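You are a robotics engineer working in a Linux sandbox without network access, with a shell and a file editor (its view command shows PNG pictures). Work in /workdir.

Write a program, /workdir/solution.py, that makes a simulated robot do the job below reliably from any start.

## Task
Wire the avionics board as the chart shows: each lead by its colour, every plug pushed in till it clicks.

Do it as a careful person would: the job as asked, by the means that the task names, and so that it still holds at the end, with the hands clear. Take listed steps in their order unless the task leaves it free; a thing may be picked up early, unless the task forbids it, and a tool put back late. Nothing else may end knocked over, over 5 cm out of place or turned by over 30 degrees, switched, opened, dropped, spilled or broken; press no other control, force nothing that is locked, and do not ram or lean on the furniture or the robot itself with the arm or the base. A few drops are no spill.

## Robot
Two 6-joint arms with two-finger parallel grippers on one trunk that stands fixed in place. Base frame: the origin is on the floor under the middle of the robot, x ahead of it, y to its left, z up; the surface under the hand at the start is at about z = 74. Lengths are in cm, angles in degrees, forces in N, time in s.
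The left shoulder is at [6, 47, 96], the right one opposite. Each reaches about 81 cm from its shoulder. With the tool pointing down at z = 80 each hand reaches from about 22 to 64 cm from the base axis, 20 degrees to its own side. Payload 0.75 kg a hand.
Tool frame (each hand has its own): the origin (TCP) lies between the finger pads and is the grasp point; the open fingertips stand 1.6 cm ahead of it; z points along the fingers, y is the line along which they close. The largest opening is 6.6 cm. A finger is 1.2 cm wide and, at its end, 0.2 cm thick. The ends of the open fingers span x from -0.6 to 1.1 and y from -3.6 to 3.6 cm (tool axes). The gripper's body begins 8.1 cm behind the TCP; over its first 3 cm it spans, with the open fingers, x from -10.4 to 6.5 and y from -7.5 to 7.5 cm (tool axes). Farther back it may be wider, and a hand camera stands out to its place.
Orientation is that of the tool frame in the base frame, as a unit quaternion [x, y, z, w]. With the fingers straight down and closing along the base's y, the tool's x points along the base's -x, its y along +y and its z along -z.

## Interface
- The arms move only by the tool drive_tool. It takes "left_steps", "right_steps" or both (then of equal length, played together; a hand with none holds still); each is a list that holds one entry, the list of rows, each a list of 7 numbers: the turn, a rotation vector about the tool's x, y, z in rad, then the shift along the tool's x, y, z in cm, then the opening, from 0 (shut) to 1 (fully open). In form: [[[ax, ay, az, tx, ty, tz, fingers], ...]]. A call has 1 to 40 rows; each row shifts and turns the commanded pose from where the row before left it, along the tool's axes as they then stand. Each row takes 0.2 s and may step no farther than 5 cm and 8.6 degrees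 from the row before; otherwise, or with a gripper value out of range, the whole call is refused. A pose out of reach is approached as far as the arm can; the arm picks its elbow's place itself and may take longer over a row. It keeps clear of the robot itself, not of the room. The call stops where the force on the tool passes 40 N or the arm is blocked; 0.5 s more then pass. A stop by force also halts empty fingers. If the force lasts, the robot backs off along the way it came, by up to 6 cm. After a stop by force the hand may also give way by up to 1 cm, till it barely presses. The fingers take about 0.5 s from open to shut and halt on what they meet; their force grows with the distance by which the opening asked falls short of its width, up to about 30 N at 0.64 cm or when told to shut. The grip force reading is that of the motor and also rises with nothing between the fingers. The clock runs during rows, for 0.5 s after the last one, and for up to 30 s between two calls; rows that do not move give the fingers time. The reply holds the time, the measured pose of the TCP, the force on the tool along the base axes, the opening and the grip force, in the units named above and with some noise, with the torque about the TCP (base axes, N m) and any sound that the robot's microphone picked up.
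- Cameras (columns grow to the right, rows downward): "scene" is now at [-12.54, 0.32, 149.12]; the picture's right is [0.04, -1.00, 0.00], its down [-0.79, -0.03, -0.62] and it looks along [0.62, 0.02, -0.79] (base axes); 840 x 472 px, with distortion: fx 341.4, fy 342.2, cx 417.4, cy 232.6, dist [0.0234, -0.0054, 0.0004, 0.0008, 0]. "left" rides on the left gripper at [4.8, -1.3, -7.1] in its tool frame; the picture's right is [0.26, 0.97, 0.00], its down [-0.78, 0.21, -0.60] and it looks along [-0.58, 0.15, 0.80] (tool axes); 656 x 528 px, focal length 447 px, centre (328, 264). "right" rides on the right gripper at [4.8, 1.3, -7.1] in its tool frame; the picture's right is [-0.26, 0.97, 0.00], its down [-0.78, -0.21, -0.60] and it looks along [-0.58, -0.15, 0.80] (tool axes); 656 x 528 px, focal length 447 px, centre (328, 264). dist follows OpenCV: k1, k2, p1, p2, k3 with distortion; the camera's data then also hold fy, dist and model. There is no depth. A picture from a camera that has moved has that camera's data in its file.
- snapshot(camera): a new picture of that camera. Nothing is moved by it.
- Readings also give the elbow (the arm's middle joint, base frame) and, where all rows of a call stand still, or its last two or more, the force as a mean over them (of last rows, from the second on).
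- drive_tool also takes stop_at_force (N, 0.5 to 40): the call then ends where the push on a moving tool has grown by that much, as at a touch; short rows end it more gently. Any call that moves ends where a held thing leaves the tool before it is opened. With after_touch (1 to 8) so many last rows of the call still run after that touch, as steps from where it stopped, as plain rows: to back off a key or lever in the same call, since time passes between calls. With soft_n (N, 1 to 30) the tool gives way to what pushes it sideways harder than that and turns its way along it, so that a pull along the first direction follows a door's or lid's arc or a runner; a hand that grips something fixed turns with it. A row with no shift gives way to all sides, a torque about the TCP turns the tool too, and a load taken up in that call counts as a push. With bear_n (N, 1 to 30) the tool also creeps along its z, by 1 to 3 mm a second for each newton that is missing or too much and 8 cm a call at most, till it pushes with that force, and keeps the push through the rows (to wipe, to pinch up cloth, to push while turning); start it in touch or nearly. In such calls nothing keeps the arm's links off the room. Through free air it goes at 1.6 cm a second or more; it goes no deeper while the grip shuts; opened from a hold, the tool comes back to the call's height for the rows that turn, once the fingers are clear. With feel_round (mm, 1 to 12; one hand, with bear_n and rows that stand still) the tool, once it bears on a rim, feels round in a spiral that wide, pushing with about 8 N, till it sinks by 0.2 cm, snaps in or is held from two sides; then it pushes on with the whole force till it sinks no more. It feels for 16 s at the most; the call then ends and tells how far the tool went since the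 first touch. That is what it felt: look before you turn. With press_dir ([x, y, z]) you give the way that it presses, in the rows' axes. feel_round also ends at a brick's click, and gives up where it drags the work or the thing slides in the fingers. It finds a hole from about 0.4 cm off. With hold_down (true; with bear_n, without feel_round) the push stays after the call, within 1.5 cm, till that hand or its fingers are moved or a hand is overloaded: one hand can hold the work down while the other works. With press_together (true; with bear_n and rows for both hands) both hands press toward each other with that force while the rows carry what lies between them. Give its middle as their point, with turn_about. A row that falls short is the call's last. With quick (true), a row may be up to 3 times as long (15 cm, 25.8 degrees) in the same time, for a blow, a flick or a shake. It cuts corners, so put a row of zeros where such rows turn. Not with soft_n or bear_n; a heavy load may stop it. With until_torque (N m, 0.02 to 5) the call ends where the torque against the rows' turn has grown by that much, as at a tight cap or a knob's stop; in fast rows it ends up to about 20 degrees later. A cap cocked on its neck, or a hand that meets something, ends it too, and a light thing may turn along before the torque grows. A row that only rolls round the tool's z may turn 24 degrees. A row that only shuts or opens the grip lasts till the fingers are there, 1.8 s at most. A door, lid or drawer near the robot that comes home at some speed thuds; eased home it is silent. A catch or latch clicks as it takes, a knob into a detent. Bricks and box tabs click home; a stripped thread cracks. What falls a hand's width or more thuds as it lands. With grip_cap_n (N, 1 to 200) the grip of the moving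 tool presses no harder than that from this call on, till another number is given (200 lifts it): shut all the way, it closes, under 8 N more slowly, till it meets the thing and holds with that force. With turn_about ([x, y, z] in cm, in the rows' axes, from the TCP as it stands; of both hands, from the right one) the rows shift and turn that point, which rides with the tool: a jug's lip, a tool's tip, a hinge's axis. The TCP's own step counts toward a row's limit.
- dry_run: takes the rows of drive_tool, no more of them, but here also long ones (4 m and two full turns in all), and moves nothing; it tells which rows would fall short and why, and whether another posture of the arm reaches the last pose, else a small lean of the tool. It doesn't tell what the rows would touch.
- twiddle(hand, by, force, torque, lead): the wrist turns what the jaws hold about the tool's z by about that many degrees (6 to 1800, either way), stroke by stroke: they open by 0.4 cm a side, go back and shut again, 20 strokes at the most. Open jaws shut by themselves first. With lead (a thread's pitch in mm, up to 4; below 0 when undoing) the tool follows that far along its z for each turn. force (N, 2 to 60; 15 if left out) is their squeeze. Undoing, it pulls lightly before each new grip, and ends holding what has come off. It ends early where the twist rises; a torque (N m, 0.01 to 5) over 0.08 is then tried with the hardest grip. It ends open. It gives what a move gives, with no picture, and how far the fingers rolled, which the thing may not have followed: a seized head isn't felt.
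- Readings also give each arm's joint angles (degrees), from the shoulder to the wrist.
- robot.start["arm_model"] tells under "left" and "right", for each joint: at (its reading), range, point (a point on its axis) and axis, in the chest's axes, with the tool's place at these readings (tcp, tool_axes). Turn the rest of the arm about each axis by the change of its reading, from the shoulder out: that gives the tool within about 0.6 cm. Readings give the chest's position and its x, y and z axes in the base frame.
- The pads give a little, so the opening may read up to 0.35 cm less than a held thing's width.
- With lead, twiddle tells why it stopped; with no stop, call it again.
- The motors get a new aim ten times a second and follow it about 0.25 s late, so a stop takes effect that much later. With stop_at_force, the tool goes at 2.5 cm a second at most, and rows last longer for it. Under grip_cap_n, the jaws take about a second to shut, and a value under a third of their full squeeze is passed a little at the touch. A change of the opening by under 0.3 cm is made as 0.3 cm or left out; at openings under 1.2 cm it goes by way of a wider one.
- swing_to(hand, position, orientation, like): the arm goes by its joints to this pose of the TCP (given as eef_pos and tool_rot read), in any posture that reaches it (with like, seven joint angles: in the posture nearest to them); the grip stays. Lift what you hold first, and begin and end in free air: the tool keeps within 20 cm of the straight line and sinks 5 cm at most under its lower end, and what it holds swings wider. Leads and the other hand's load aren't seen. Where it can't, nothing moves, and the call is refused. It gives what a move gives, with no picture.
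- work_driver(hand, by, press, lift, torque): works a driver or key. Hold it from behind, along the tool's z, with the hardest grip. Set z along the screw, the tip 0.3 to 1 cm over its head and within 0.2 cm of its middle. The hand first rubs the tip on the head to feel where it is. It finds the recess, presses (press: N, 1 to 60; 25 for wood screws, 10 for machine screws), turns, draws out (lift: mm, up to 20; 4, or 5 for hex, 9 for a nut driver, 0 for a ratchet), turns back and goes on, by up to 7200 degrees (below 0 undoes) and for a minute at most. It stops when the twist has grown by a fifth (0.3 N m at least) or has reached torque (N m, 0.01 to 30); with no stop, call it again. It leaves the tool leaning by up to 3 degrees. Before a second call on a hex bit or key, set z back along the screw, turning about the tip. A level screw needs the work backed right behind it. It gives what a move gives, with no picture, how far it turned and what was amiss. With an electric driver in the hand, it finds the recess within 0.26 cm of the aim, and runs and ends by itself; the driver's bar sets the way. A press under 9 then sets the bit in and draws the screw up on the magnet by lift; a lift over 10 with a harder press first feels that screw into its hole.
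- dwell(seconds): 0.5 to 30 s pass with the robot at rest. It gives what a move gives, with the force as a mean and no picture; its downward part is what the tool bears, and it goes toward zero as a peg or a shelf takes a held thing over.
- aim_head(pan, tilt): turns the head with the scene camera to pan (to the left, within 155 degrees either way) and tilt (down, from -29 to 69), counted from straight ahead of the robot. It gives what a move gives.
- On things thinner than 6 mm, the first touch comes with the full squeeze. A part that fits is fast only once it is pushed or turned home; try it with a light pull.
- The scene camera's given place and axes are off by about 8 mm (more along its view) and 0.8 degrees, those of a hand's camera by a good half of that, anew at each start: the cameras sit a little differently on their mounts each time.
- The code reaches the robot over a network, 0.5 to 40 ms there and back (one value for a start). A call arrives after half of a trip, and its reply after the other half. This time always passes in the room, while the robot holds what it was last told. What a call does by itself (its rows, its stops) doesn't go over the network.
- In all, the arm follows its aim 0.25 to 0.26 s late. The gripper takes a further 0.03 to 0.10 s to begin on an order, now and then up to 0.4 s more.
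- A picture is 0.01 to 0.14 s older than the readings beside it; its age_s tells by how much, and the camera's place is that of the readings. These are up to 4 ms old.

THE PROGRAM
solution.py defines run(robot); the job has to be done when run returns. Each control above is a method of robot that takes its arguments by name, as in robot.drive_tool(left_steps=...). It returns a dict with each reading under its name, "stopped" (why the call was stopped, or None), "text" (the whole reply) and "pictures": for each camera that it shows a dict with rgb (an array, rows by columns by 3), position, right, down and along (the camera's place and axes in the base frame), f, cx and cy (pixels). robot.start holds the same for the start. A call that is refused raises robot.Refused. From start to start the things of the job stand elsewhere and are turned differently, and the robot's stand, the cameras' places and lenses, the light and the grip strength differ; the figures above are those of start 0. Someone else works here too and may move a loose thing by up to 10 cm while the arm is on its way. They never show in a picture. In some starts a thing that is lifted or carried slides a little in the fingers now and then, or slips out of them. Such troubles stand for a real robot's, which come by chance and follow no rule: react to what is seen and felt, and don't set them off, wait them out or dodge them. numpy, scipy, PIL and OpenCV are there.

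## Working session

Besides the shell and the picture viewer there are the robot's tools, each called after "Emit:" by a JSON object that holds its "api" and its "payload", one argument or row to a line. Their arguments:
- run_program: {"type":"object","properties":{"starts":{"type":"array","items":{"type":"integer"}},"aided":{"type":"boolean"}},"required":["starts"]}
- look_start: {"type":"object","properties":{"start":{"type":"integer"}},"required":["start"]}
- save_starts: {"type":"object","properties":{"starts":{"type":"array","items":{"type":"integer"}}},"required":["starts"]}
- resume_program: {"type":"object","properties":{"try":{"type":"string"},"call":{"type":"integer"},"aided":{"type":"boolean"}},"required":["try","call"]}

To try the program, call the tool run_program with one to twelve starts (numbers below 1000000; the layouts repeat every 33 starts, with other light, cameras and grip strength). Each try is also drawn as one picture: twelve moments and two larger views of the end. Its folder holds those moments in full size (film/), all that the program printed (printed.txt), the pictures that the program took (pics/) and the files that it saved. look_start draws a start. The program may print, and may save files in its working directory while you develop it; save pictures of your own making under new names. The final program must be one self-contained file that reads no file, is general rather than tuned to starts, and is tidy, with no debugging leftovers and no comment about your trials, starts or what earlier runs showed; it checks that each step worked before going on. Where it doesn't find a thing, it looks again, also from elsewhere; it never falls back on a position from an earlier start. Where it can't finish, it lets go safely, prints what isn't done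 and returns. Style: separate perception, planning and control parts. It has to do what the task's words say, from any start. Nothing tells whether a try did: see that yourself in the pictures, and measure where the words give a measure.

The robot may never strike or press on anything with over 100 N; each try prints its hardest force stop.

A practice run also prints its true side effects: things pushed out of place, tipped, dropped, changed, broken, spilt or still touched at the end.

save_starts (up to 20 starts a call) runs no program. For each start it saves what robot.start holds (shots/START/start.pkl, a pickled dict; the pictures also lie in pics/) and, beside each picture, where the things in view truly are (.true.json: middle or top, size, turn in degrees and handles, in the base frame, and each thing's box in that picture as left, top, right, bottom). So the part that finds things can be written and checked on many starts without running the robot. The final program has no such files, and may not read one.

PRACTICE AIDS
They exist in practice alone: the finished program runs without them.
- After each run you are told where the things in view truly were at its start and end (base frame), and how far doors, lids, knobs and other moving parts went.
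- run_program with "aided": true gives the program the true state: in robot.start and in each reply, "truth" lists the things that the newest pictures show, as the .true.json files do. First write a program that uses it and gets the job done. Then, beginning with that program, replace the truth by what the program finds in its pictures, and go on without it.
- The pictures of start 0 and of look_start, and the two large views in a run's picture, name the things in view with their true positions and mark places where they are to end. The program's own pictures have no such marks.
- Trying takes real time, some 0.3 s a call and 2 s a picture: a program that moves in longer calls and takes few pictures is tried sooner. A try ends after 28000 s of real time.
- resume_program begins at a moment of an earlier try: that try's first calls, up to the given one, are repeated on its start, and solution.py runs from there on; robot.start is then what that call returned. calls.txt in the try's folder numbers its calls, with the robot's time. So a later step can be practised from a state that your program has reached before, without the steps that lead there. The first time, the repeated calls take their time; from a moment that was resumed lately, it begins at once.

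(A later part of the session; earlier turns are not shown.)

Emit:
{"api": "run_program", "payload": {
  "starts": [0],
  "aided": true
}}

```text
start 0: the program ran to its end; ended at 26 s after 22 calls; force stops 0; side effects: none; picture: runs/004_start0/film.png
truly, at the start (base frame, cm): yellow lead middle [42.9, 22.1, 74.3]; yellow plug middle [30.0, 16.9, 74.6], turned -71.0 degrees; yellow plug middle [56.2, 26.3, 74.6], turned -72.0 degrees; green lead middle [46.8, -30.3, 74.3]; green plug middle [33.2, -26.7, 74.6], turned -101.0 degrees; green plug middle [60.2, -34.2, 74.6], turned -112.0 degrees; orange lead middle [55.6, 34.9, 74.3]; orange plug middle [41.7, 36.0, 74.6], turned -97.0 degrees; orange plug middle [69.4, 32.7, 74.6], turned -97.0 degrees; blue lead middle [43.5, -38.7, 74.3]; blue plug middle [29.6, -39.1, 74.6], turned -86.0 degrees; blue plug middle [57.4, -37.1, 74.6], turned -86.0 degrees; white lead middle [54.5, 24.7, 74.3]; white plug middle [40.8, 24.2, 74.5], turned -90.0 degrees; white plug middle [68.2, 24.1, 74.5], turned -90.0 degrees; red lead middle [54.3, -42.8, 74.3]
truly, at the end (base frame, cm): yellow lead middle [42.9, 22.1, 74.3]; yellow plug middle [30.0, 16.9, 74.6], turned -71.0 degrees; yellow plug middle [56.2, 26.3, 74.6], turned -72.0 degrees; green lead middle [46.8, -30.3, 74.3]; green plug middle [33.2, -26.7, 74.6], turned -101.0 degrees; orange lead middle [55.6, 34.9, 74.3]; orange plug middle [41.7, 36.0, 74.6], turned -97.0 degrees; orange plug middle [69.4, 32.7, 74.6], turned -97.0 degrees; blue lead middle [43.5, -38.7, 74.3]; blue plug middle [29.6, -39.1, 74.6], turned -86.0 degrees; white lead middle [54.5, 24.7, 74.3]; white plug middle [40.8, 24.2, 74.5], turned -90.0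 degrees; white plug middle [68.2, 24.1, 74.5], turned -90.0 degrees; red lead middle [54.3, -42.8, 74.3]; red plug middle [41.2, -46.8, 74.6], turned -71.0 degrees; black lead middle [44.7, 20.6, 74.4]
ize': [1.2, 1.2, 4.9], 'yaw': -112.0, 'tilt': 90, 'foot_top_z': [74.0, 75.2]}, {'name': 'orange lead', 'centre': [55.6, 34.9, 74.3], 'corners': [[44.1, 35.7, 74.6], [67.1, 33.0, 74.6], [67.1, 33.0, 74.6], [44.1, 35.7, 74.6]], 'top_z': 74.6}, {'name': 'orange plug', 'centre': [41.7, 36.0, 74.6], 'size': [1.2, 1.2, 4.9], 'yaw': -97.0, 'tilt': 90, 'foot_top_z': [74.0, 75.2]}, {'name': 'orange plug', 'centre': [69.4, 32.7, 74.6], 'size': [1.2, 1.2, 4.9], 'yaw': -97.0, 'tilt': 90, 'foot_top_z': [74.0, 75.2]}, {'name': 'blue lead', 'centre': [43.5, -38.7, 74.3], 'corners': [[31.9, -39.0, 74.6], [31.9, -39.0, 74.6], [55.1, -37.2, 74.6], [55.1, -37.2, 74.6]], 'top_z': 74.6}, {'name': 'blue plug', 'centre': [29.6, -39.1, 74.6], 'size': [1.2, 1.2, 4.9], 'yaw': -86.0, 'tilt': 90, 'foot_top_z': [74.0, 75.2]}, {'name': 'blue plug', 'centre': [57.4, -37.1, 74.6], 'size': [1.2, 1.2, 4.9], 'yaw': -86.0, 'tilt': 90, 'foot_top_z': [74.0, 75.2]}, {'name': 'white lead', 'centre': [54.5, 24.7, 74.3], 'corners': [[42.9, 24.2, 74.5], [42.9, 24.2, 74.5], [66.1, 24.1, 74.5], [66.1, 24.1, 74.5]], 'top_z': 74.5}, {'name': 'white plug', 'centre': [40.8, 24.2, 74.5], 'size': [1.7, 1.0, 4.4], 'yaw': -90.0, 'tilt': 90, 'foot_top_z': [74.0, 75.0]}, {'name': 'white plug', 'centre': [68.2, 24.1, 74.5], 'size': [1.7, 1.0, 4.4], 'yaw': -90.0, 'tilt': 90, 'foot_top_z': [74.0, 75.0]}, {'name': 'red lead', 'centre': [54.3, -42.8, 74.3], 'corners': [[43.2, -46.1, 74.6], [43.2, -46.1, 74.6], [65.1, -38.5, 74.6], [65.1, -38.5, 74.6]], 'top_z': 74.6}]
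go right [40, -8, 92] -> [39.89 -8.18 91.84] [-0.56  0.28  0.1 ] None [] 11.4 3.01
snap right ['right'] None 1.88
go right [44, -8, 85] -> [43.81 -8.25 83.63] [-0.58  1.3  -0.42] None [] 13.0 1.51
snap right ['right'] None 1.91
go right [55, -8, 95] -> [54.94 -7.8  94.96] [-0.03  0.41  0.18] None [] 14.9 2.08
snap right ['right'] None 2.36
go right [30, -15, 100] -> [ 29.92 -14.78 100.4 ] [ 0.82 -1.53  0.05] None [] 18.1 2.88
go left [30, 15, 100] -> [29.84 15.56 99.9 ] [ 0.56 -0.19  0.48] None [] 21.2 2.76
snap left ['left'] None 2.31
snap right ['right'] None 2.36
snap scene ['scene'] None 2.34
go left [36, 25, 90] -> [35.7  24.45 90.14] [-0.46  0.34 -0.92] None [] 24.8 3.57
go left [39, 24.2, 78] -> [39.06 24.3  78.17] [0.   0.46 0.23] None [] 26.4 1.77
snap left ['left'] None 2.39
left hand would fall short: row 1 (row 1: joint 2 at its end (1 is at the shoulder); short by 27.9 cm and 0.0 degrees; no clear posture reaches the last pose from here)
```

```bash
cd /workdir/runs/004_start0; ls . pics film; cut -c1-600 printed.txt | head -70; cat calls.txt | cut -c1-150 | head -8
```

```text
.:
calls.txt
film
film.png
pics
printed.txt
solution.py

film:
00_0s.png
01_5s.png
02_5s.png
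03_8s.png
04_15s.png
05_15s.png
06_21s.png
07_21s.png
08_21s.png
09_26s.png
10_26s.png
11_26s.png

pics:
000_left.json
000_left.png
000_right.json
000_right.png
000_scene.json
000_scene.png
008_scene.json
008_scene.png
010_right.json
010_right.png
012_right.json
012_right.png
015_right.json
015_right.png
019_left.json
019_left.png
020_right.json
020_right.png
021_scene.json
021_scene.png
025_left.json
025_left.png
['Refused', 'start']
go left [25, 40, 105] -> [ 25.3   39.79 105.04] [-0.45 -0.35  0.09] None [] 3.0 3.04
t: 3.0
left_eef_pos: [25.3, 39.79, 105.04]
left_tool_rot: [0.258, 0.966, -0.003, 0.004]
left_ft_force: [2.5, -0.3, 1.4]
left_ft_torque: [-0.04, -0.11, 0.04]
left_finger_gap: 6.59
left_grasp_force: 0.1
left_joint angles: [20.2, -29.4, 0.0, 119.5, 0.3, 89.5, -9.8]
left_elbow: [-3.0, 50.32, 125.1]
right_eef_pos: [35.0, -22.84, 105.19]
right_tool_rot: [-0.001, 1.0, -0.006, -0.004]
right_ft_force: [0.4, 0.5, 0.4]
right_ft_torque: [0.0, 0.05, 0.02]
right_finger_gap: 6.59
right_grasp_force: 0.0
right_joint angles: [39.9, 4.1, 0.0, 86.6, -0.2, 90.3, 39.7]
right_elbow: [12.2, -41.79, 125.51]
left joints allow a turn about the tool's z of: [160.0, -180.0]
chest position: [-0.02, 0.02, 96.0]
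chest axes: [[1.0, 0.0, 0.0], [0.0, 1.0, 0.0], [0.0, 0.0, 1.0]]
head pan, tilt: [2.2, 51.9]
dict_keys(['stopped', 'text', 't', 'left_eef_pos', 'left_tool_rot', 'left_ft_force', 'left_ft_torque', 'left_finger_gap', 'left_grasp_force', 'left_joint angles', 'left_elbow', 'right_eef_pos', 'right_tool_rot', 'right_ft_force', 'right_ft_torque', 'right_finger_gap', 'right_grasp_force', 'right_joint angles', 'right_elbow', "left joints allow a turn about the tool's z of", 'chest position', 'chest axes', 'head pan, tilt', 'truth', 'pictures'])
[25.25, 39.8, 105.01] [0.259, 0.966, -0.002, 0.003] 3.8
[25.25, 39.8, 104.98] [0.259, 0.966, -0.003, 0.003] 4.5
[25.24, 39.8, 104.97] [0.259, 0.966, -0.003, 0.003] 5.2
go right [25, -40, 105] -> [ 25.18 -39.92 105.1 ] [ 0.42 -0.24 -0.09] None [] 7.2 3.09
t: 8.2
left_eef_pos: [25.2, 39.81, 104.95]
left_tool_rot: [0.259, 0.966, -0.003, 0.002]
left_ft_force: [1.9, -1.2, 1.3]
left_ft_torque: [-0.02, -0.06, 0.04]
left_finger_gap: 6.59
left_grasp_force: 0.0
left_joint angles: [20.2, -29.5, 0.0, 119.7, 0.3, 89.6, -9.9]
left_elbow: [-3.01, 50.3, 125.0]
right_eef_pos: [25.13, -39.93, 105.06]
right_tool_rot: [-0.258, 0.966, 0.004, 0.002]
right_ft_force: [2.6, 1.2, 2.2]
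right_ft_torque: [-0.03, -0.14, 0.03]
right_finger_gap: 6.59
right_grasp_force: 0.0
right_joint angles: [19.9, -29.7, 0.0, 119.7, 0.4, 89.9, -10.1]
right_elbow: [-3.09, -50.3, 125.0]
chest position: [-0.02, 0.02, 96.0]
chest axes: [[1.0, 0.0, 0.0], [0.0, 1.0, 0.0], [0.0, 0.0, 1.0]]
head pan, tilt: [0.1, 50.0]
snap scene ['scene'] None 2.4
taken
[{'name': 'yellow lead', 'centre': [42.9, 22.1, 74.3], 'corners': [[32.2, 17.6, 74.6], [32.2, 17.6, 74.6], [54.0, 25.5, 74.6], [54.0, 25.5, 74.6]], 'top_z': 74.6}, {'name': 'yellow plug', 'centre': [30.0, 16.9, 74.6], 'size': [1.2, 1.2, 4.9], 'yaw': -71.0, 'tilt': 90, 'foot_top_z': [74.0, 75.2]}, {'name': 'yellow plug', 'centre': [56.2, 26.3, 74.6], 'size': [1.2, 1.2, 4.9], 'yaw': -72.0, 'tilt': 90, 'foot_top_z': [74.0, 75.2]}, {'name': 'green lead', 'centre': [46.8, -30.3, 74.3], 'corners': [[35.5, -27.1, 74.6], [58.0, -33.3, 74.6], [58.0, -33.3, 74.6], [35.5, -27.1, 74.6]], 'top_z': 74.6}, {
go right [40, -8, 92] -> [39.89 -8.18 91.84] [-0.56  0.28  0.1 ] None [] 11.4 3.01
snap right ['right'] None 1.88
go right [44, -8, 85] -> [43.81 -8.25 83.63] [-0.58  1.3  -0.42] None [] 13.0 1.51
snap right ['right'] None 1.91
go right [55, -8, 95] -> [54.94 -7.8  94.96] [-0.03  0.41  0.18] None [] 14.9 2.08
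snap right ['right'] None 2.36
go right [30, -15, 100] -> [ 29.92 -14.78 100.4 ] [ 0.82 -1.53  0.05] None [] 18.1 2.88
go left [30, 15, 100] -> [29.84 15.56 99.9 ] [ 0.56 -0.19  0.48] None [] 21.2 2.76
snap left ['left'] None 2.31
snap right ['right'] None 2.36
snap scene ['scene'] None 2.34
go left [36, 25, 90] -> [35.7  24.45 90.14] [-0.46  0.34 -0.92] None [] 24.8 3.57
go left [39, 24.2, 78] -> [39.06 24.3  78.17] [0.   0.46 0.23] None [] 26.4 1.77
snap left ['left'] None 2.39
left hand would fall short: row 1 (row 1: joint 2 at its end (1 is at the shoulder); short by 27.9 cm and 0.0 degrees; no clear posture reaches the last pose from here)
1 3.0 s drive_tool
2 3.8 s drive_tool
3 4.5 s drive_tool
4 5.2 s drive_tool
5 7.2 s drive_tool
6 8.2 s aim_head
7 8.2 s snapshot
8 11.4 s drive_tool
```

```bash
cd /workdir; cat > mont.py <<'E'
import cv2,numpy as np,sys
# usage: mont.py out cols scale files...
out,cols,sc=sys.argv[1],int(sys.argv[2]),float(sys.argv[3])
ims=[]
for f in sys.argv[4:]:
    rot=f.endswith(':r'); f=f[:-2] if rot else f
    im=cv2.imread(f)
    if rot: im=cv2.rotate(im,cv2.ROTATE_180)
    im=cv2.resize(im,None,fx=sc,fy=sc,interpolation=cv2.INTER_AREA if sc<1 else cv2.INTER_CUBIC)
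    cv2.putText(im,f.split('/')[-1][:-4],(5,18),0,.6,(0,0,255),2)
    ims.append(im)
H=max(i.shape[0] for i in ims);W=max(i.shape[1] for i in ims)
ims=[cv2.copyMakeBorder(i,0,H-i.shape[0],0,W-i.shape[1],0) for i in ims]
while len(ims)%cols: ims.append(np.zeros_like(ims[0]))
cv2.imwrite(out,np.vstack([np.hstack(ims[i:i+cols]) for i in range(0,len(ims),cols)]))
E
P=runs/004_start0/pics; python3 mont.py v/m.png 3 1 $P/010_right.png:r $P/012_right.png:r $P/015_right.png:r $P/019_left.png $P/020_right.png $P/025_left.png; python3 mont.py v/n.png 2 1 $P/008_scene.png $P/021_scene.png
```

```text
(no output)
```

View /workdir/v/m.png

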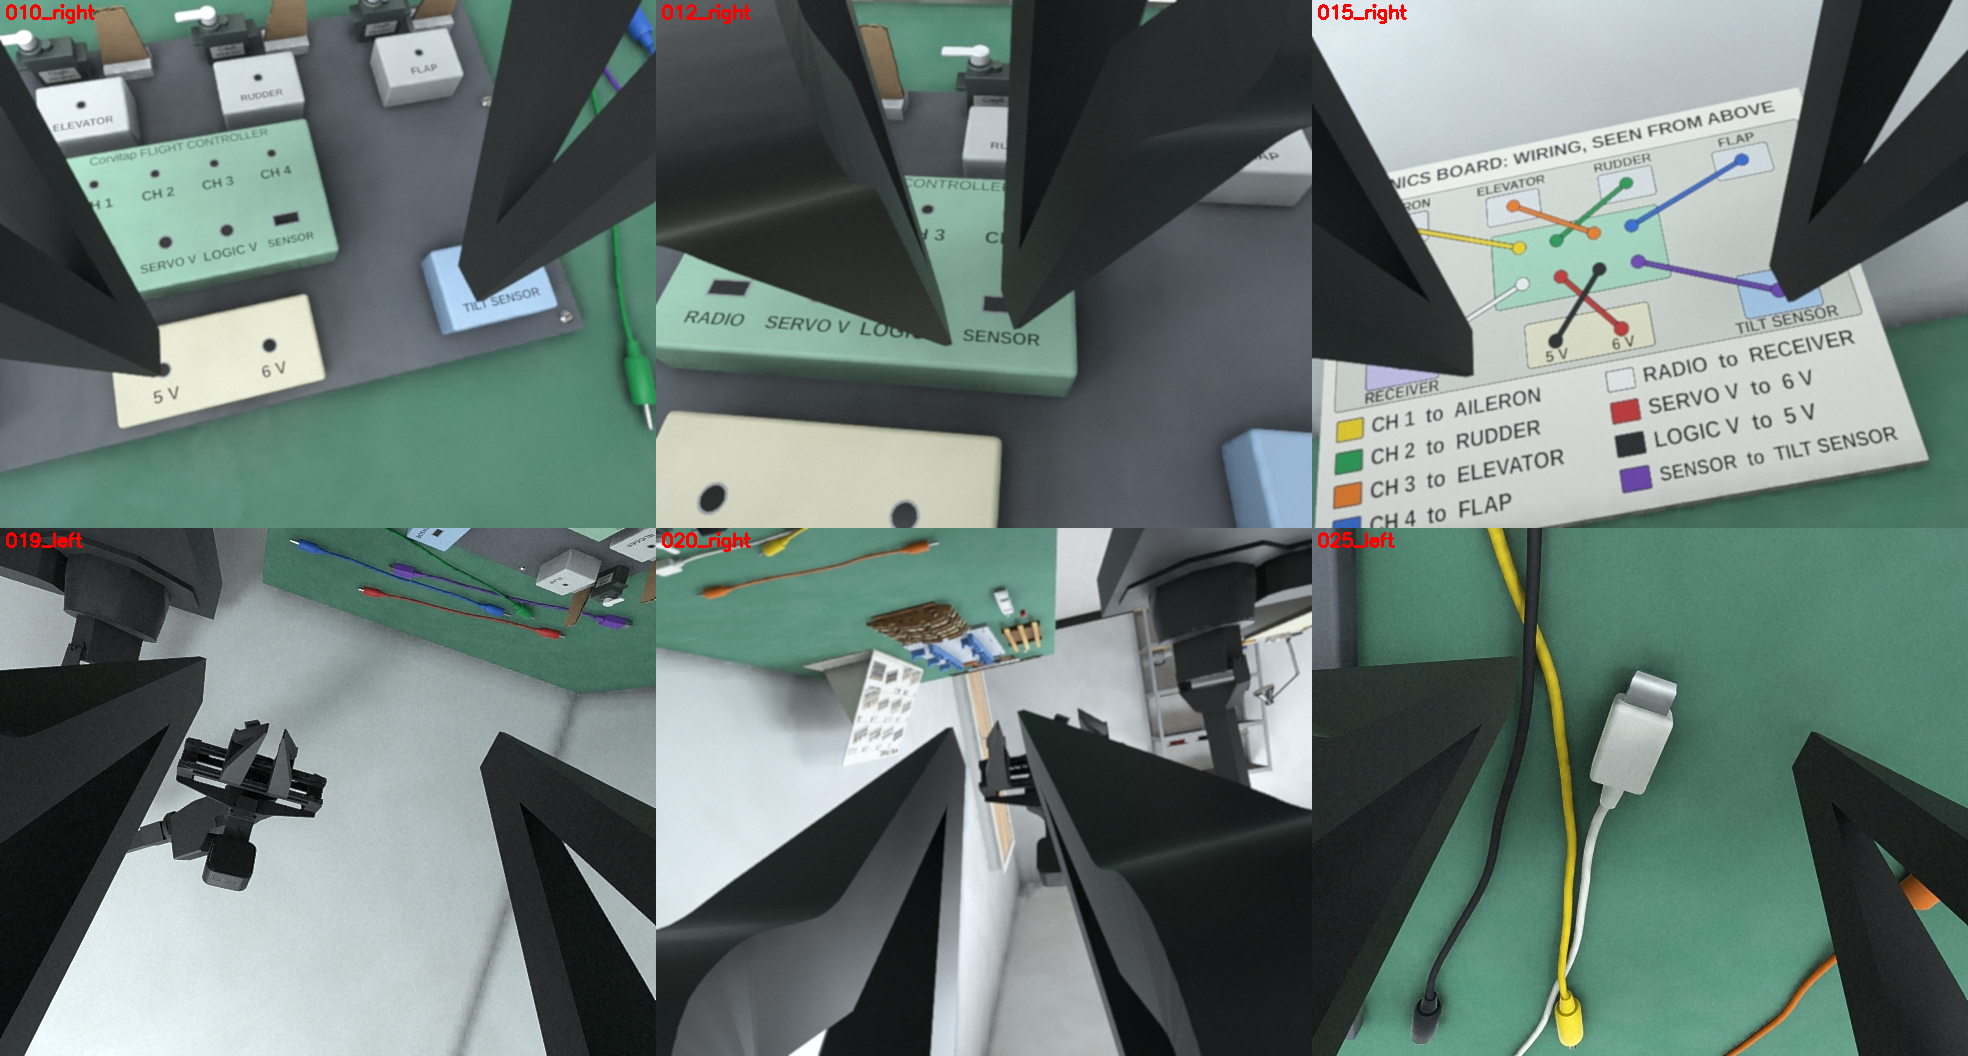

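View /workdir/v/n.png

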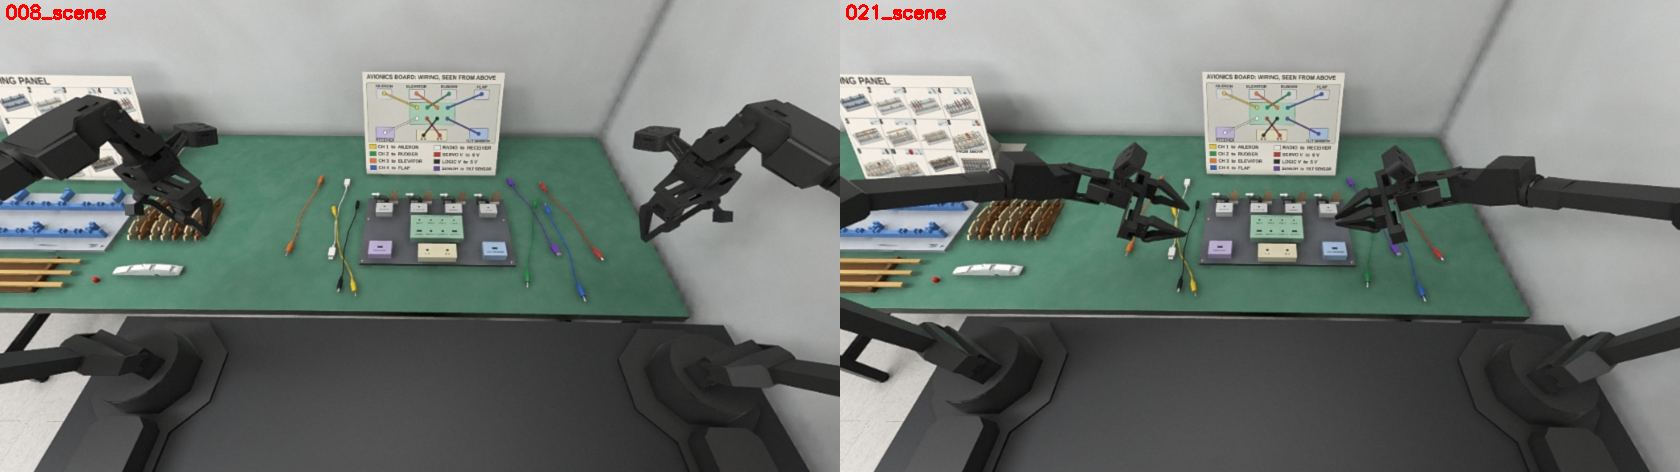

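View /workdir/runs/004_start0/film.png

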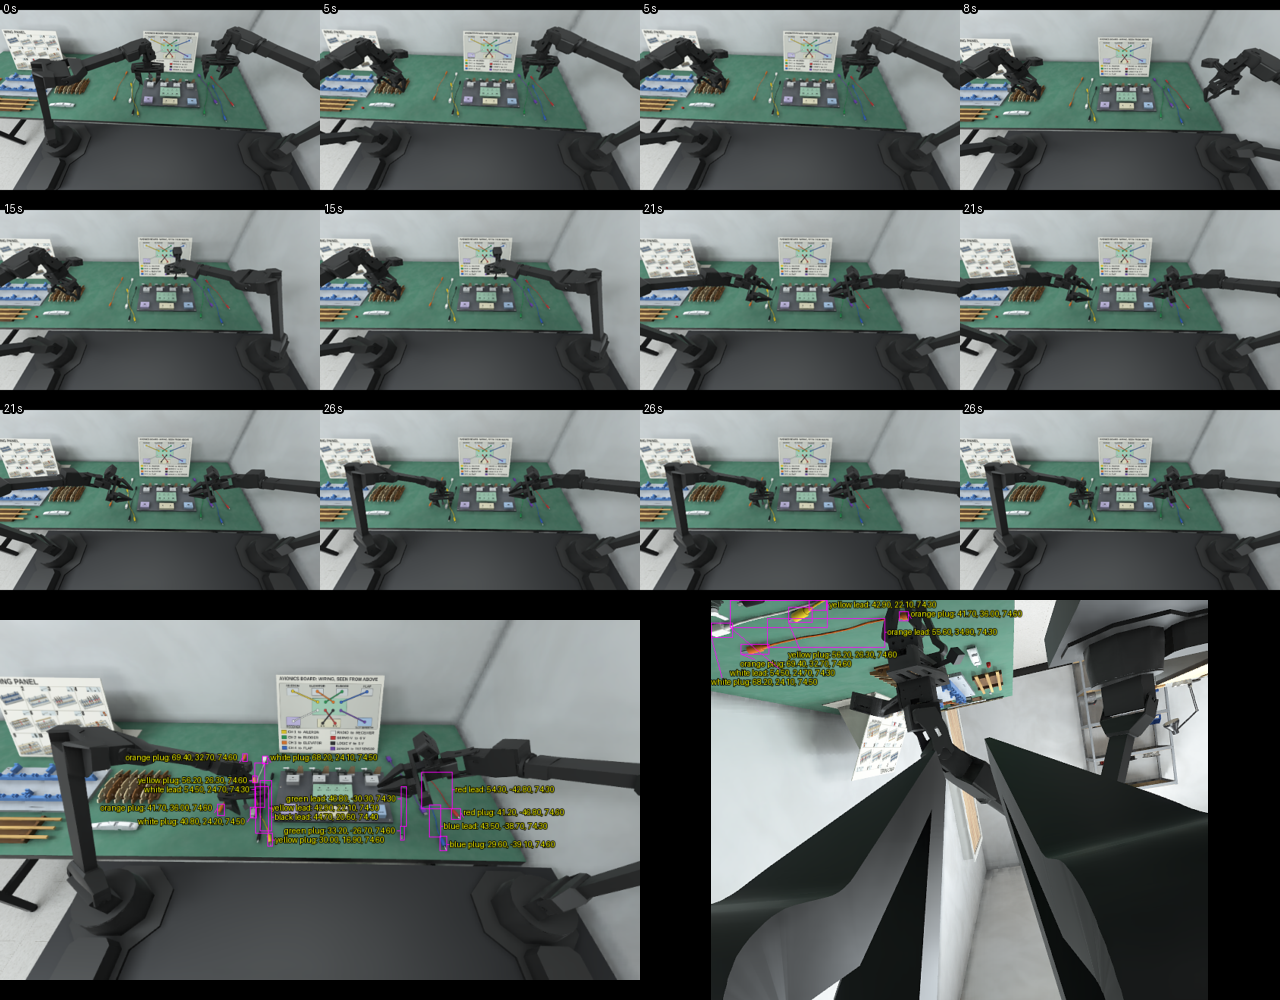

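```bash
cd /workdir
cat > t1.py <<'E'
import pickle,cv2,numpy as np
ims=[]
for s in range(33):
    d=pickle.load(open(f'shots/{s}/start.pkl','rb')); p=d['pictures']['scene']
    xs=np.arange(85,15,-0.4); ys=np.arange(50,-62,-0.4)
    X,Y=np.meshgrid(xs,ys,indexing='ij'); P=np.stack([X,Y,np.full_like(X,75)],-1)-p['position']
    c=np.stack([P@p['right'],P@p['down'],P@p['along']],-1).reshape(-1,3)
    K=np.array([[p['f'],0,p['cx']],[0,p.get('fy',p['f']),p['cy']],[0,0,1]])
    uv=cv2.projectPoints(c,np.zeros(3),np.zeros(3),K,p.get('dist',np.zeros(5)))[0].reshape(*X.shape,2).astype('f')
    im=cv2.remap(p['rgb'][:,:,::-1].copy(),uv[...,0],uv[...,1],cv2.INTER_LINEAR)
    for x in (30,50,70): cv2.line(im,(0,int((85-x)/.4)),(8,int((85-x)/.4)),(0,255,255))
    cv2.circle(im,(int(50/.4),int(35/.4)),2,(0,0,255),-1)
    cv2.putText(im,str(s),(5,18),0,.6,(0,0,255),2); ims.append(im)
    if s<6: print(s,p['position'],p['f'],d['pictures']['left']['f'],d['pictures']['right']['f'],d['pictures']['left'].keys())
ims+= [ims[0]*0]*3
cv2.imwrite('v/m.png',np.vstack([np.hstack(ims[i*6:i*6+6]) for i in range(6)]))
print(set((round(pickle.load(open(f'shots/{s}/start.pkl','rb'))['pictures'][c]['f']),c,'dist' in pickle.load(open(f'shots/{s}/start.pkl','rb'))['pictures'][c]) for s in range(33) for c in ('left','right')))
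E
python3 t1.py
```

```text
0 [-12.54   0.32 149.12] 341.4 446.6 446.6 dict_keys(['position', 'right', 'down', 'along', 'f', 'cx', 'cy', 'age_s', 'rgb'])
1 [-11.89   1.49 150.26] 329.8 446.6 446.6 dict_keys(['position', 'right', 'down', 'along', 'f', 'cx', 'cy', 'age_s', 'rgb'])
2 [-13.37  -0.59 148.21] 376.7 446.6 446.6 dict_keys(['position', 'right', 'down', 'along', 'f', 'cx', 'cy', 'age_s', 'rgb'])
3 [-14.2   -2.14 147.73] 332.9 446.6 446.6 dict_keys(['position', 'right', 'down', 'along', 'f', 'cx', 'cy', 'age_s', 'rgb'])
4 [-13.64  -2.61 148.39] 289.2 446.6 446.6 dict_keys(['position', 'right', 'down', 'along', 'f', 'cx', 'cy', 'age_s', 'rgb'])
5 [-13.58  -0.3  147.99] 315.9 446.6 446.6 dict_keys(['position', 'right', 'down', 'along', 'f', 'cx', 'cy', 'age_s', 'rgb'])
{(447, 'right', False), (447, 'left', False)}
```

View /workdir/v/m.png

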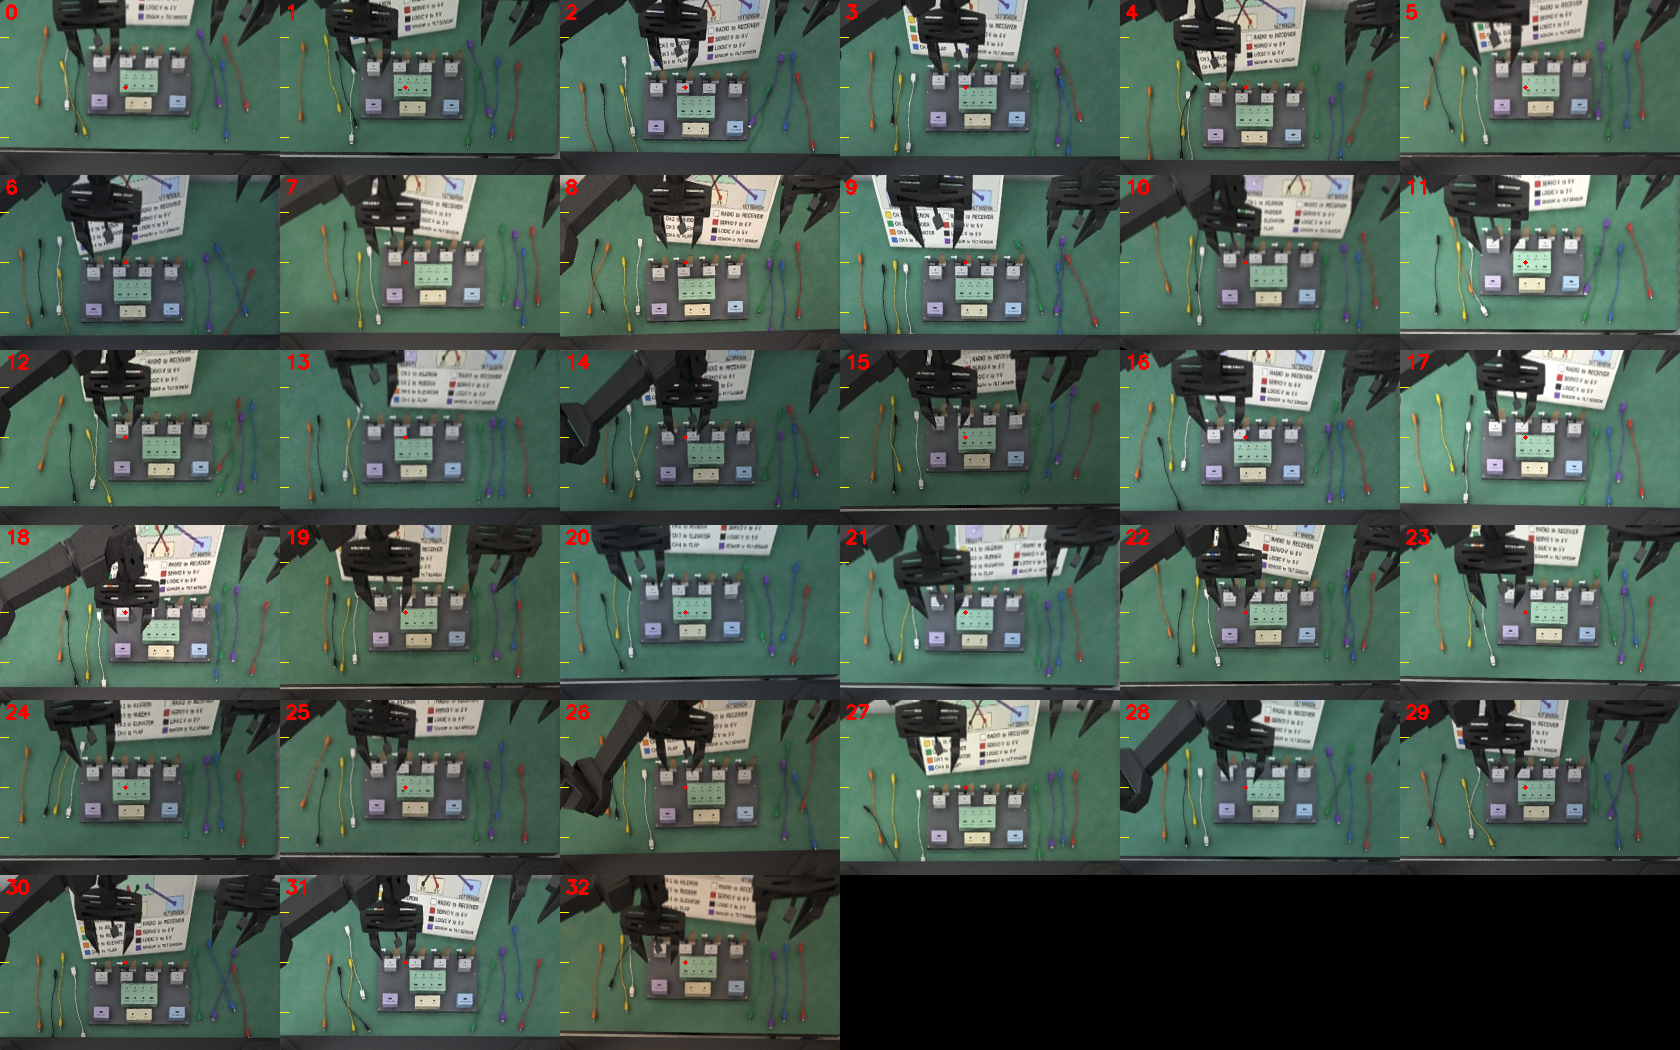

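```bash
cd /workdir; cat > ex_base.py <<'E'
import numpy as np, time, pickle, cv2
from scipy.spatial.transform import Rotation as Rot
np.set_printoptions(precision=2,suppress=True,linewidth=160)
def pose(r,h): return np.array(r[h+'_eef_pos']), Rot.from_quat(r[h+'_tool_rot']).as_matrix()
def rows_to(p0,R0,p1,R1,g,v=4.0,w=8.0):
    rv=Rot.from_matrix(R0.T@R1).as_rotvec()
    n=int(max(1,np.ceil(np.linalg.norm(p1-p0)/v),np.ceil(np.degrees(np.linalg.norm(rv))/w)))
    out=[];R=R0
    for i in range(n):
        out.append([*(rv/n),*(R.T@((p1-p0)/n)),g]); R=R@Rot.from_rotvec(rv/n).as_matrix()
    return [[float(x) for x in r] for r in out]
def tool(az,tilt,roll=0):
    D=np.diag([-1.,1,-1])
    return Rot.from_euler('z',az,degrees=True).as_matrix()@Rot.from_euler('y',-tilt,degrees=True).as_matrix()@D@Rot.from_euler('z',roll,degrees=True).as_matrix()
class X:
    def __init__(s,robot): s.robot=robot; s.r=robot.start; s.g={'left':1.,'right':1.}; s.n=0
    def pose(s,h): return pose(s.r,h)
    def go(s,h,p,R=None,g=None,v=4.,w=8.,**kw):
        p0,R0=pose(s.r,h); R=R0 if R is None else R
        if g is not None: s.g[h]=g
        s.r=r=s.robot.drive_tool(**{h+'_steps':[rows_to(p0,R0,np.array(p,float),R,s.g[h],v,w)]},**kw)
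        q,S=pose(r,h)
        print('go',h,np.array(p,float),'err',q-p,np.degrees(Rot.from_matrix(S@R.T).as_rotvec()),r['stopped'],'F',r[h+'_ft_force'],'gap',r[h+'_finger_gap'],r[h+'_grasp_force'],r['t'])
        return r
    def rows(s,h,rows,**kw):
        s.r=r=s.robot.drive_tool(**{h+'_steps':[[[float(x) for x in q] for q in rows]]},**kw); return r
    def grip(s,h,g,**kw):
        s.g[h]=g; r=s.rows(h,[[0]*6+[g]],**kw); print('grip',h,r[h+'_finger_gap'],r[h+'_grasp_force']); return r
    def snap(s,c,name=None):
        r=s.robot.snapshot(camera=c); s.n+=1; name=name or 's%02d'%s.n
        p=dict(r['pictures'][c]); p['r']={k:v for k,v in s.r.items() if k not in('pictures','text')}; p['truth']=r.get('truth'); p['cam']=c
        pickle.dump(p,open(name+'.pkl','wb')); cv2.imwrite(name+'.png',p['rgb'][:,:,::-1]); return p
E
cat ex_base.py > solution.py; cat >> solution.py <<'E'
def run(robot):
    x=X(robot)
    # board of start 20: centre about (50,-3)
    x.go('left',[30,30,100],tool(-30,0))
    for i,(p,az,t) in enumerate([((42,-10,100),0,-25),((40,-6,92),30,-10),((38,-16,90),20,0),((36,0,90),45,10),((48,-12,88),0,0),((44,-4,84),45,40),((47,-4,83),20,45)]):
        x.go('right',p,tool(az,t)); x.snap('right','br%d'%i)
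    x.go('right',[35,-25,100],tool(30,0))
    for i,(p,az,t) in enumerate([((42,4,100),0,-25),((38,10,90),-20,0),((48,8,88),-10,0),((40,0,88),-50,10)]):
        x.go('left',p,tool(az,t)); x.snap('left','bl%d'%i)
    # gripper shapes
    x.go('left',[32,22,100],tool(-90,55))
    x.go('right',[38,-8,96],tool(0,0),0.18); x.snap('left','gr0')
    x.go('right',[38,-8,96],tool(90,0),0.18); x.snap('left','gr1')
    x.go('left',[32,22,100],tool(-30,0))
    # fine moves
    x.go('right',[45,-6,84],tool(45,45),1)
    for d in [0.1,0.1,0.1,0.1,-0.1,-0.1,-0.1,-0.1,0.3,-0.3,0.6,-0.6]:
        p0,R=x.pose('right'); x.rows('right',[[0,0,0,*(R.T@[0,d,0]),1]]); print('y',d,x.pose('right')[0]-p0)
    for d in [0.1,0.1,0.1,-0.1,-0.1,-0.1,0.3,-0.3,0,0]:
        p0,R=x.pose('right'); x.rows('right',[[0,0,0,*(R.T@[0,0,d]),1]]); print('z',d,x.pose('right')[0]-p0)
    x.go('right',[40,-30,95],tool(0,0),1)
    x.go('right',[42,-36,84],tool(0,-30),1); x.snap('right','pl0')
E
```

```text
(no output)
```

Emit:
{"api": "run_program", "payload": {
  "starts": [20],
  "aided": true
}}

```text
start 20: the program ran to its end; ended at 53 s after 56 calls; force stops 0; side effects: none; picture: runs/005_start20/film.png
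truly, at the start (base frame, cm): yellow lead middle [54.1, 26.0, 74.3]; yellow plug middle [40.1, 25.3, 74.6], turned -90.0 degrees; yellow plug middle [68.0, 25.5, 74.6], turned -90.0 degrees; green lead middle [52.8, -29.1, 74.3]; green plug middle [39.1, -31.6, 74.6], turned -77.0 degrees; green plug middle [66.2, -25.3, 74.6], turned -77.0 degrees; orange lead middle [49.0, 41.0, 74.3]; orange plug middle [35.1, 39.5, 74.6], turned -86.0 degrees; orange plug middle [62.9, 41.4, 74.6], turned -86.0 degrees; blue lead middle [52.0, -43.2, 74.3]; blue plug middle [38.4, -39.9, 74.6], turned -101.0 degrees; blue plug middle [65.8, -45.4, 74.6], turned -101.0 degrees; white lead middle [47.5, 20.7, 74.3]; white plug middle [33.8, 20.2, 74.5], turned -90.0 degrees; white plug middle [61.2, 20.1, 74.5], turned -90.0 degrees; red lead middle [43.1, -47.3, 74.3]
truly, at the end (base frame, cm): yellow lead middle [54.1, 26.0, 74.3]; yellow plug middle [40.1, 25.3, 74.6], turned -90.0 degrees; yellow plug middle [68.0, 25.5, 74.6], turned -90.0 degrees; green lead middle [52.8, -29.1, 74.3]; green plug middle [39.1, -31.6, 74.6], turned -77.0 degrees; green plug middle [66.2, -25.3, 74.6], turned -77.0 degrees; orange lead middle [49.0, 41.0, 74.3]; orange plug middle [35.1, 39.5, 74.6], turned -86.0 degrees; blue lead middle [52.0, -43.2, 74.3]; blue plug middle [38.4, -39.9, 74.6], turned -101.0 degrees; blue plug middle [65.8, -45.4, 74.6], turned -101.0 degrees; white lead middle [47.5, 20.7, 74.3]; white plug middle [33.8, 20.2, 74.5], turned -90.0 degrees; white plug middle [61.2, 20.1, 74.5], turned -90.0 degrees; red lead middle [43.1, -47.3, 74.3]; red plug middle [29.8, -43.8, 74.6], turned -102.0 degrees
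.] err [-1.17 -1.24 -1.12] [-2.71  3.31  0.21] None F [6.5, 7.6, -0.6] gap 6.59 0.1 5.0
go right [ 38. -16.  90.] err [ 0.03 -0.05  0.23] [0.09 0.13 0.39] None F [3.5, 3.4, -0.5] gap 6.59 0.1 6.2
go right [36.  0. 90.] err [-0.21 -0.31  0.93] [ 0.57 -0.8  -0.39] None F [-3.3, -4.5, 0.2] gap 6.59 0.0 7.8
go right [ 48. -12.  88.] err [0.52 0.18 0.14] [ 0.11 -0.34  0.46] None F [-4.6, -5.3, -1.0] gap 6.59 0.2 9.6
go right [44. -4. 84.] err [-0.34 -0.01 -1.12] [-0.95  0.9  -0.58] None F [2.0, 2.9, -2.0] gap 6.59 0.1 11.8
go right [47. -4. 83.] err [0.05 0.03 1.05] [ 1.03 -0.76  0.44] None F [-2.1, -2.4, 2.6] gap 6.59 0.1 13.2
go right [ 35. -25. 100.] err [ 0.1   0.38 -0.88] [-0.43  0.72 -0.09] None F [0.3, 0.6, -3.4] gap 6.59 0.1 15.4
go left [ 42.   4. 100.] err [-2.01  5.21 -0.04] [-0.52 -4.58 -5.52] None F [-0.2, 0.2, 0.8] gap 6.59 0.1 17.4
go left [38. 10. 90.] err [-0.58 -0.39 -0.79] [0.5  0.84 0.19] None F [5.1, -5.9, -0.9] gap 6.59 0.0 18.9
go left [48.  8. 88.] err [ 0.24 -0.06  1.37] [-1.12 -0.94 -0.55] None F [-6.0, 5.5, -1.3] gap 6.59 0.1 20.1
go left [40.  0. 88.] err [-0.01  0.05 -1.6 ] [1.32 0.79 0.44] None F [6.6, -6.6, -1.3] gap 6.59 0.1 21.9
go left [ 32.  22. 100.] err [0.08 0.13 0.92] [-1.54 -0.94 -0.06] None F [3.4, -0.6, -0.7] gap 6.59 0.0 24.2
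go right [38. -8. 96.] err [-0.14 -0.01  0.74] [ 0.11 -0.8   0.34] None F [-3.6, -4.5, -2.1] gap 1.16 0.0 25.7
go right [38. -8. 96.] err [ 0.06 -0.01  0.36] [ 0.24 -0.24 -0.49] None F [-0.4, 0.1, 1.5] gap 1.16 0.1 28.7
go left [ 32.  22. 100.] err [-0.28  0.42 -0.18] [-0.22  0.06  0.2 ] None F [-1.8, 2.3, -1.5] gap 6.59 0.0 31.5
go right [45. -6. 84.] err [ 0.45 -0.15  0.2 ] [ 0.29  0.53 -0.4 ] None F [1.1, 0.0, 2.1] gap 6.59 0.1 33.8
y 0.1 [-0.19  0.11 -0.17]
y 0.1 [0.   0.01 0.  ]
y 0.1 [-0.1   0.08  0.  ]
y 0.1 [-0.01  0.02 -0.11]
y -0.1 [0.01 0.   0.  ]
y -0.1 [ 0.    0.01 -0.01]
y -0.1 [ 0.   -0.01  0.  ]
y -0.1 [-0.06 -0.08 -0.11]
y 0.3 [-0.02  0.   -0.01]
y -0.3 [0.01 0.02 0.02]
y 0.6 [ 0.14  0.15 -0.01]
y -0.6 [-0.05 -0.11 -0.11]
z 0.1 [-0.03 -0.02 -0.04]
z 0.1 [-0.01  0.   -0.01]
z 0.1 [-0.07 -0.01 -0.01]
z -0.1 [-0.02 -0.03 -0.03]
z -0.1 [-0.02 -0.04 -0.08]
z -0.1 [ 0.01 -0.02  0.  ]
z 0.3 [-0.03 -0.02 -0.03]
z -0.3 [0.02 0.   0.01]
z 0 [ 0.   -0.01  0.  ]
z 0 [0. 0. 0.]
go right [ 40. -30.  95.] err [-0.06 -0.36 -1.05] [0.34 0.46 0.34] None F [0.0, 0.0, -2.9] gap 6.59 0.1 51.9
go right [ 42. -36.  84.] err [0.08 0.13 1.21] [ 0.58 -1.04 -0.51] None F [-4.1, -0.8, 0.5] gap 6.59 0.0 53.2
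```

```bash
cd /workdir; P=runs/005_start20; ls $P | head -50 | tr '\n' ' '; python3 mont.py v/m.png 3 1 $P/br0.png:r $P/br1.png:r $P/br5.png:r $P/gr0.png:r $P/gr1.png:r $P/pl0.png:r
```

```text
bl0.pkl bl0.png bl1.pkl bl1.png bl2.pkl bl2.png bl3.pkl bl3.png br0.pkl br0.png br1.pkl br1.png br2.pkl br2.png br3.pkl br3.png br4.pkl br4.png br5.pkl br5.png br6.pkl br6.png calls.txt film film.png gr0.pkl gr0.png gr1.pkl gr1.png pics pl0.pkl pl0.png printed.txt solution.py 
```

View /workdir/v/m.png

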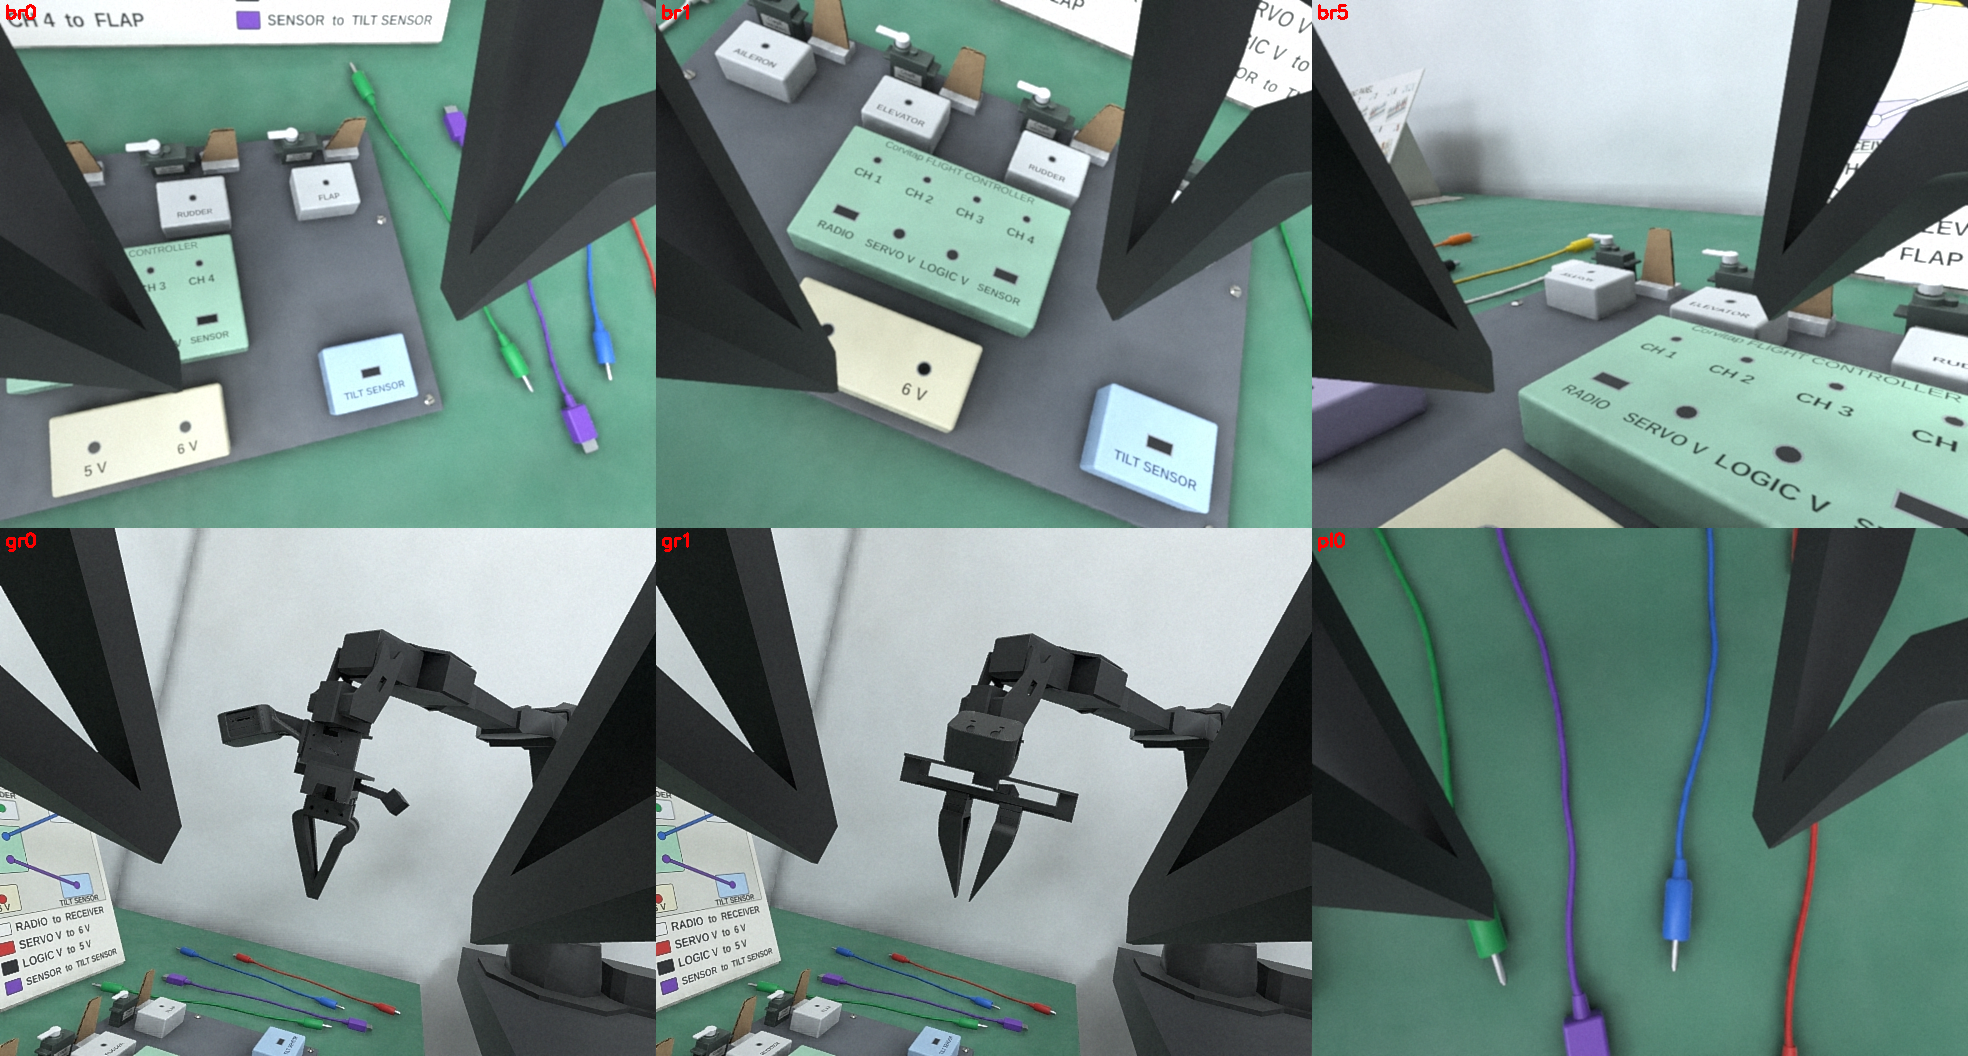

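```bash
cd /workdir; cat > t2.py <<'E'
import pickle,cv2,numpy as np
from scipy.spatial.transform import Rotation as Rot
out=[]
for name,ax in (('gr0',0),('gr1',1)):
    p=pickle.load(open(f'runs/005_start20/{name}.pkl','rb')); r=p['r']
    P0=np.array(r['right_eef_pos']);R=Rot.from_quat(r['right_tool_rot']).as_matrix()
    s=28
    a=np.arange(-14*s,12*s)/s; z=np.arange(-24*s,6*s)/s
    Z,A=np.meshgrid(z,a,indexing='ij'); P=P0+A[...,None]*R[:,ax]+Z[...,None]*R[:,2]-p['position']
    u=p['f']*(P@p['right'])/(P@p['along'])+p['cx']; v=p['f']*(P@p['down'])/(P@p['along'])+p['cy']
    im=cv2.remap(p['rgb'][:,:,::-1].copy(),u.astype('f'),v.astype('f'),cv2.INTER_CUBIC)
    im=(255*(im/255.)**0.55).astype('u1')
    for k in range(-14,12,2): cv2.line(im,((k+14)*s,0),((k+14)*s,im.shape[0]),(0,160,255) if k else (0,0,255),1); cv2.putText(im,str(k),((k+14)*s+2,12),0,.4,(0,0,255))
    for k in range(-24,6,2): cv2.line(im,(0,(k+24)*s),(im.shape[1],(k+24)*s),(0,160,255) if k else (0,0,255),1); cv2.putText(im,str(k),(2,(k+24)*s-2),0,.4,(0,0,255))
    out.append(im); print(R.T@(p['position']-P0))
cv2.imwrite('v/m.png',np.hstack(out))
E
python3 t2.py
```

```text
[ 6.78095449 38.74965237 -4.05950703]
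[-38.6750796    7.61997741  -4.27747149]
```

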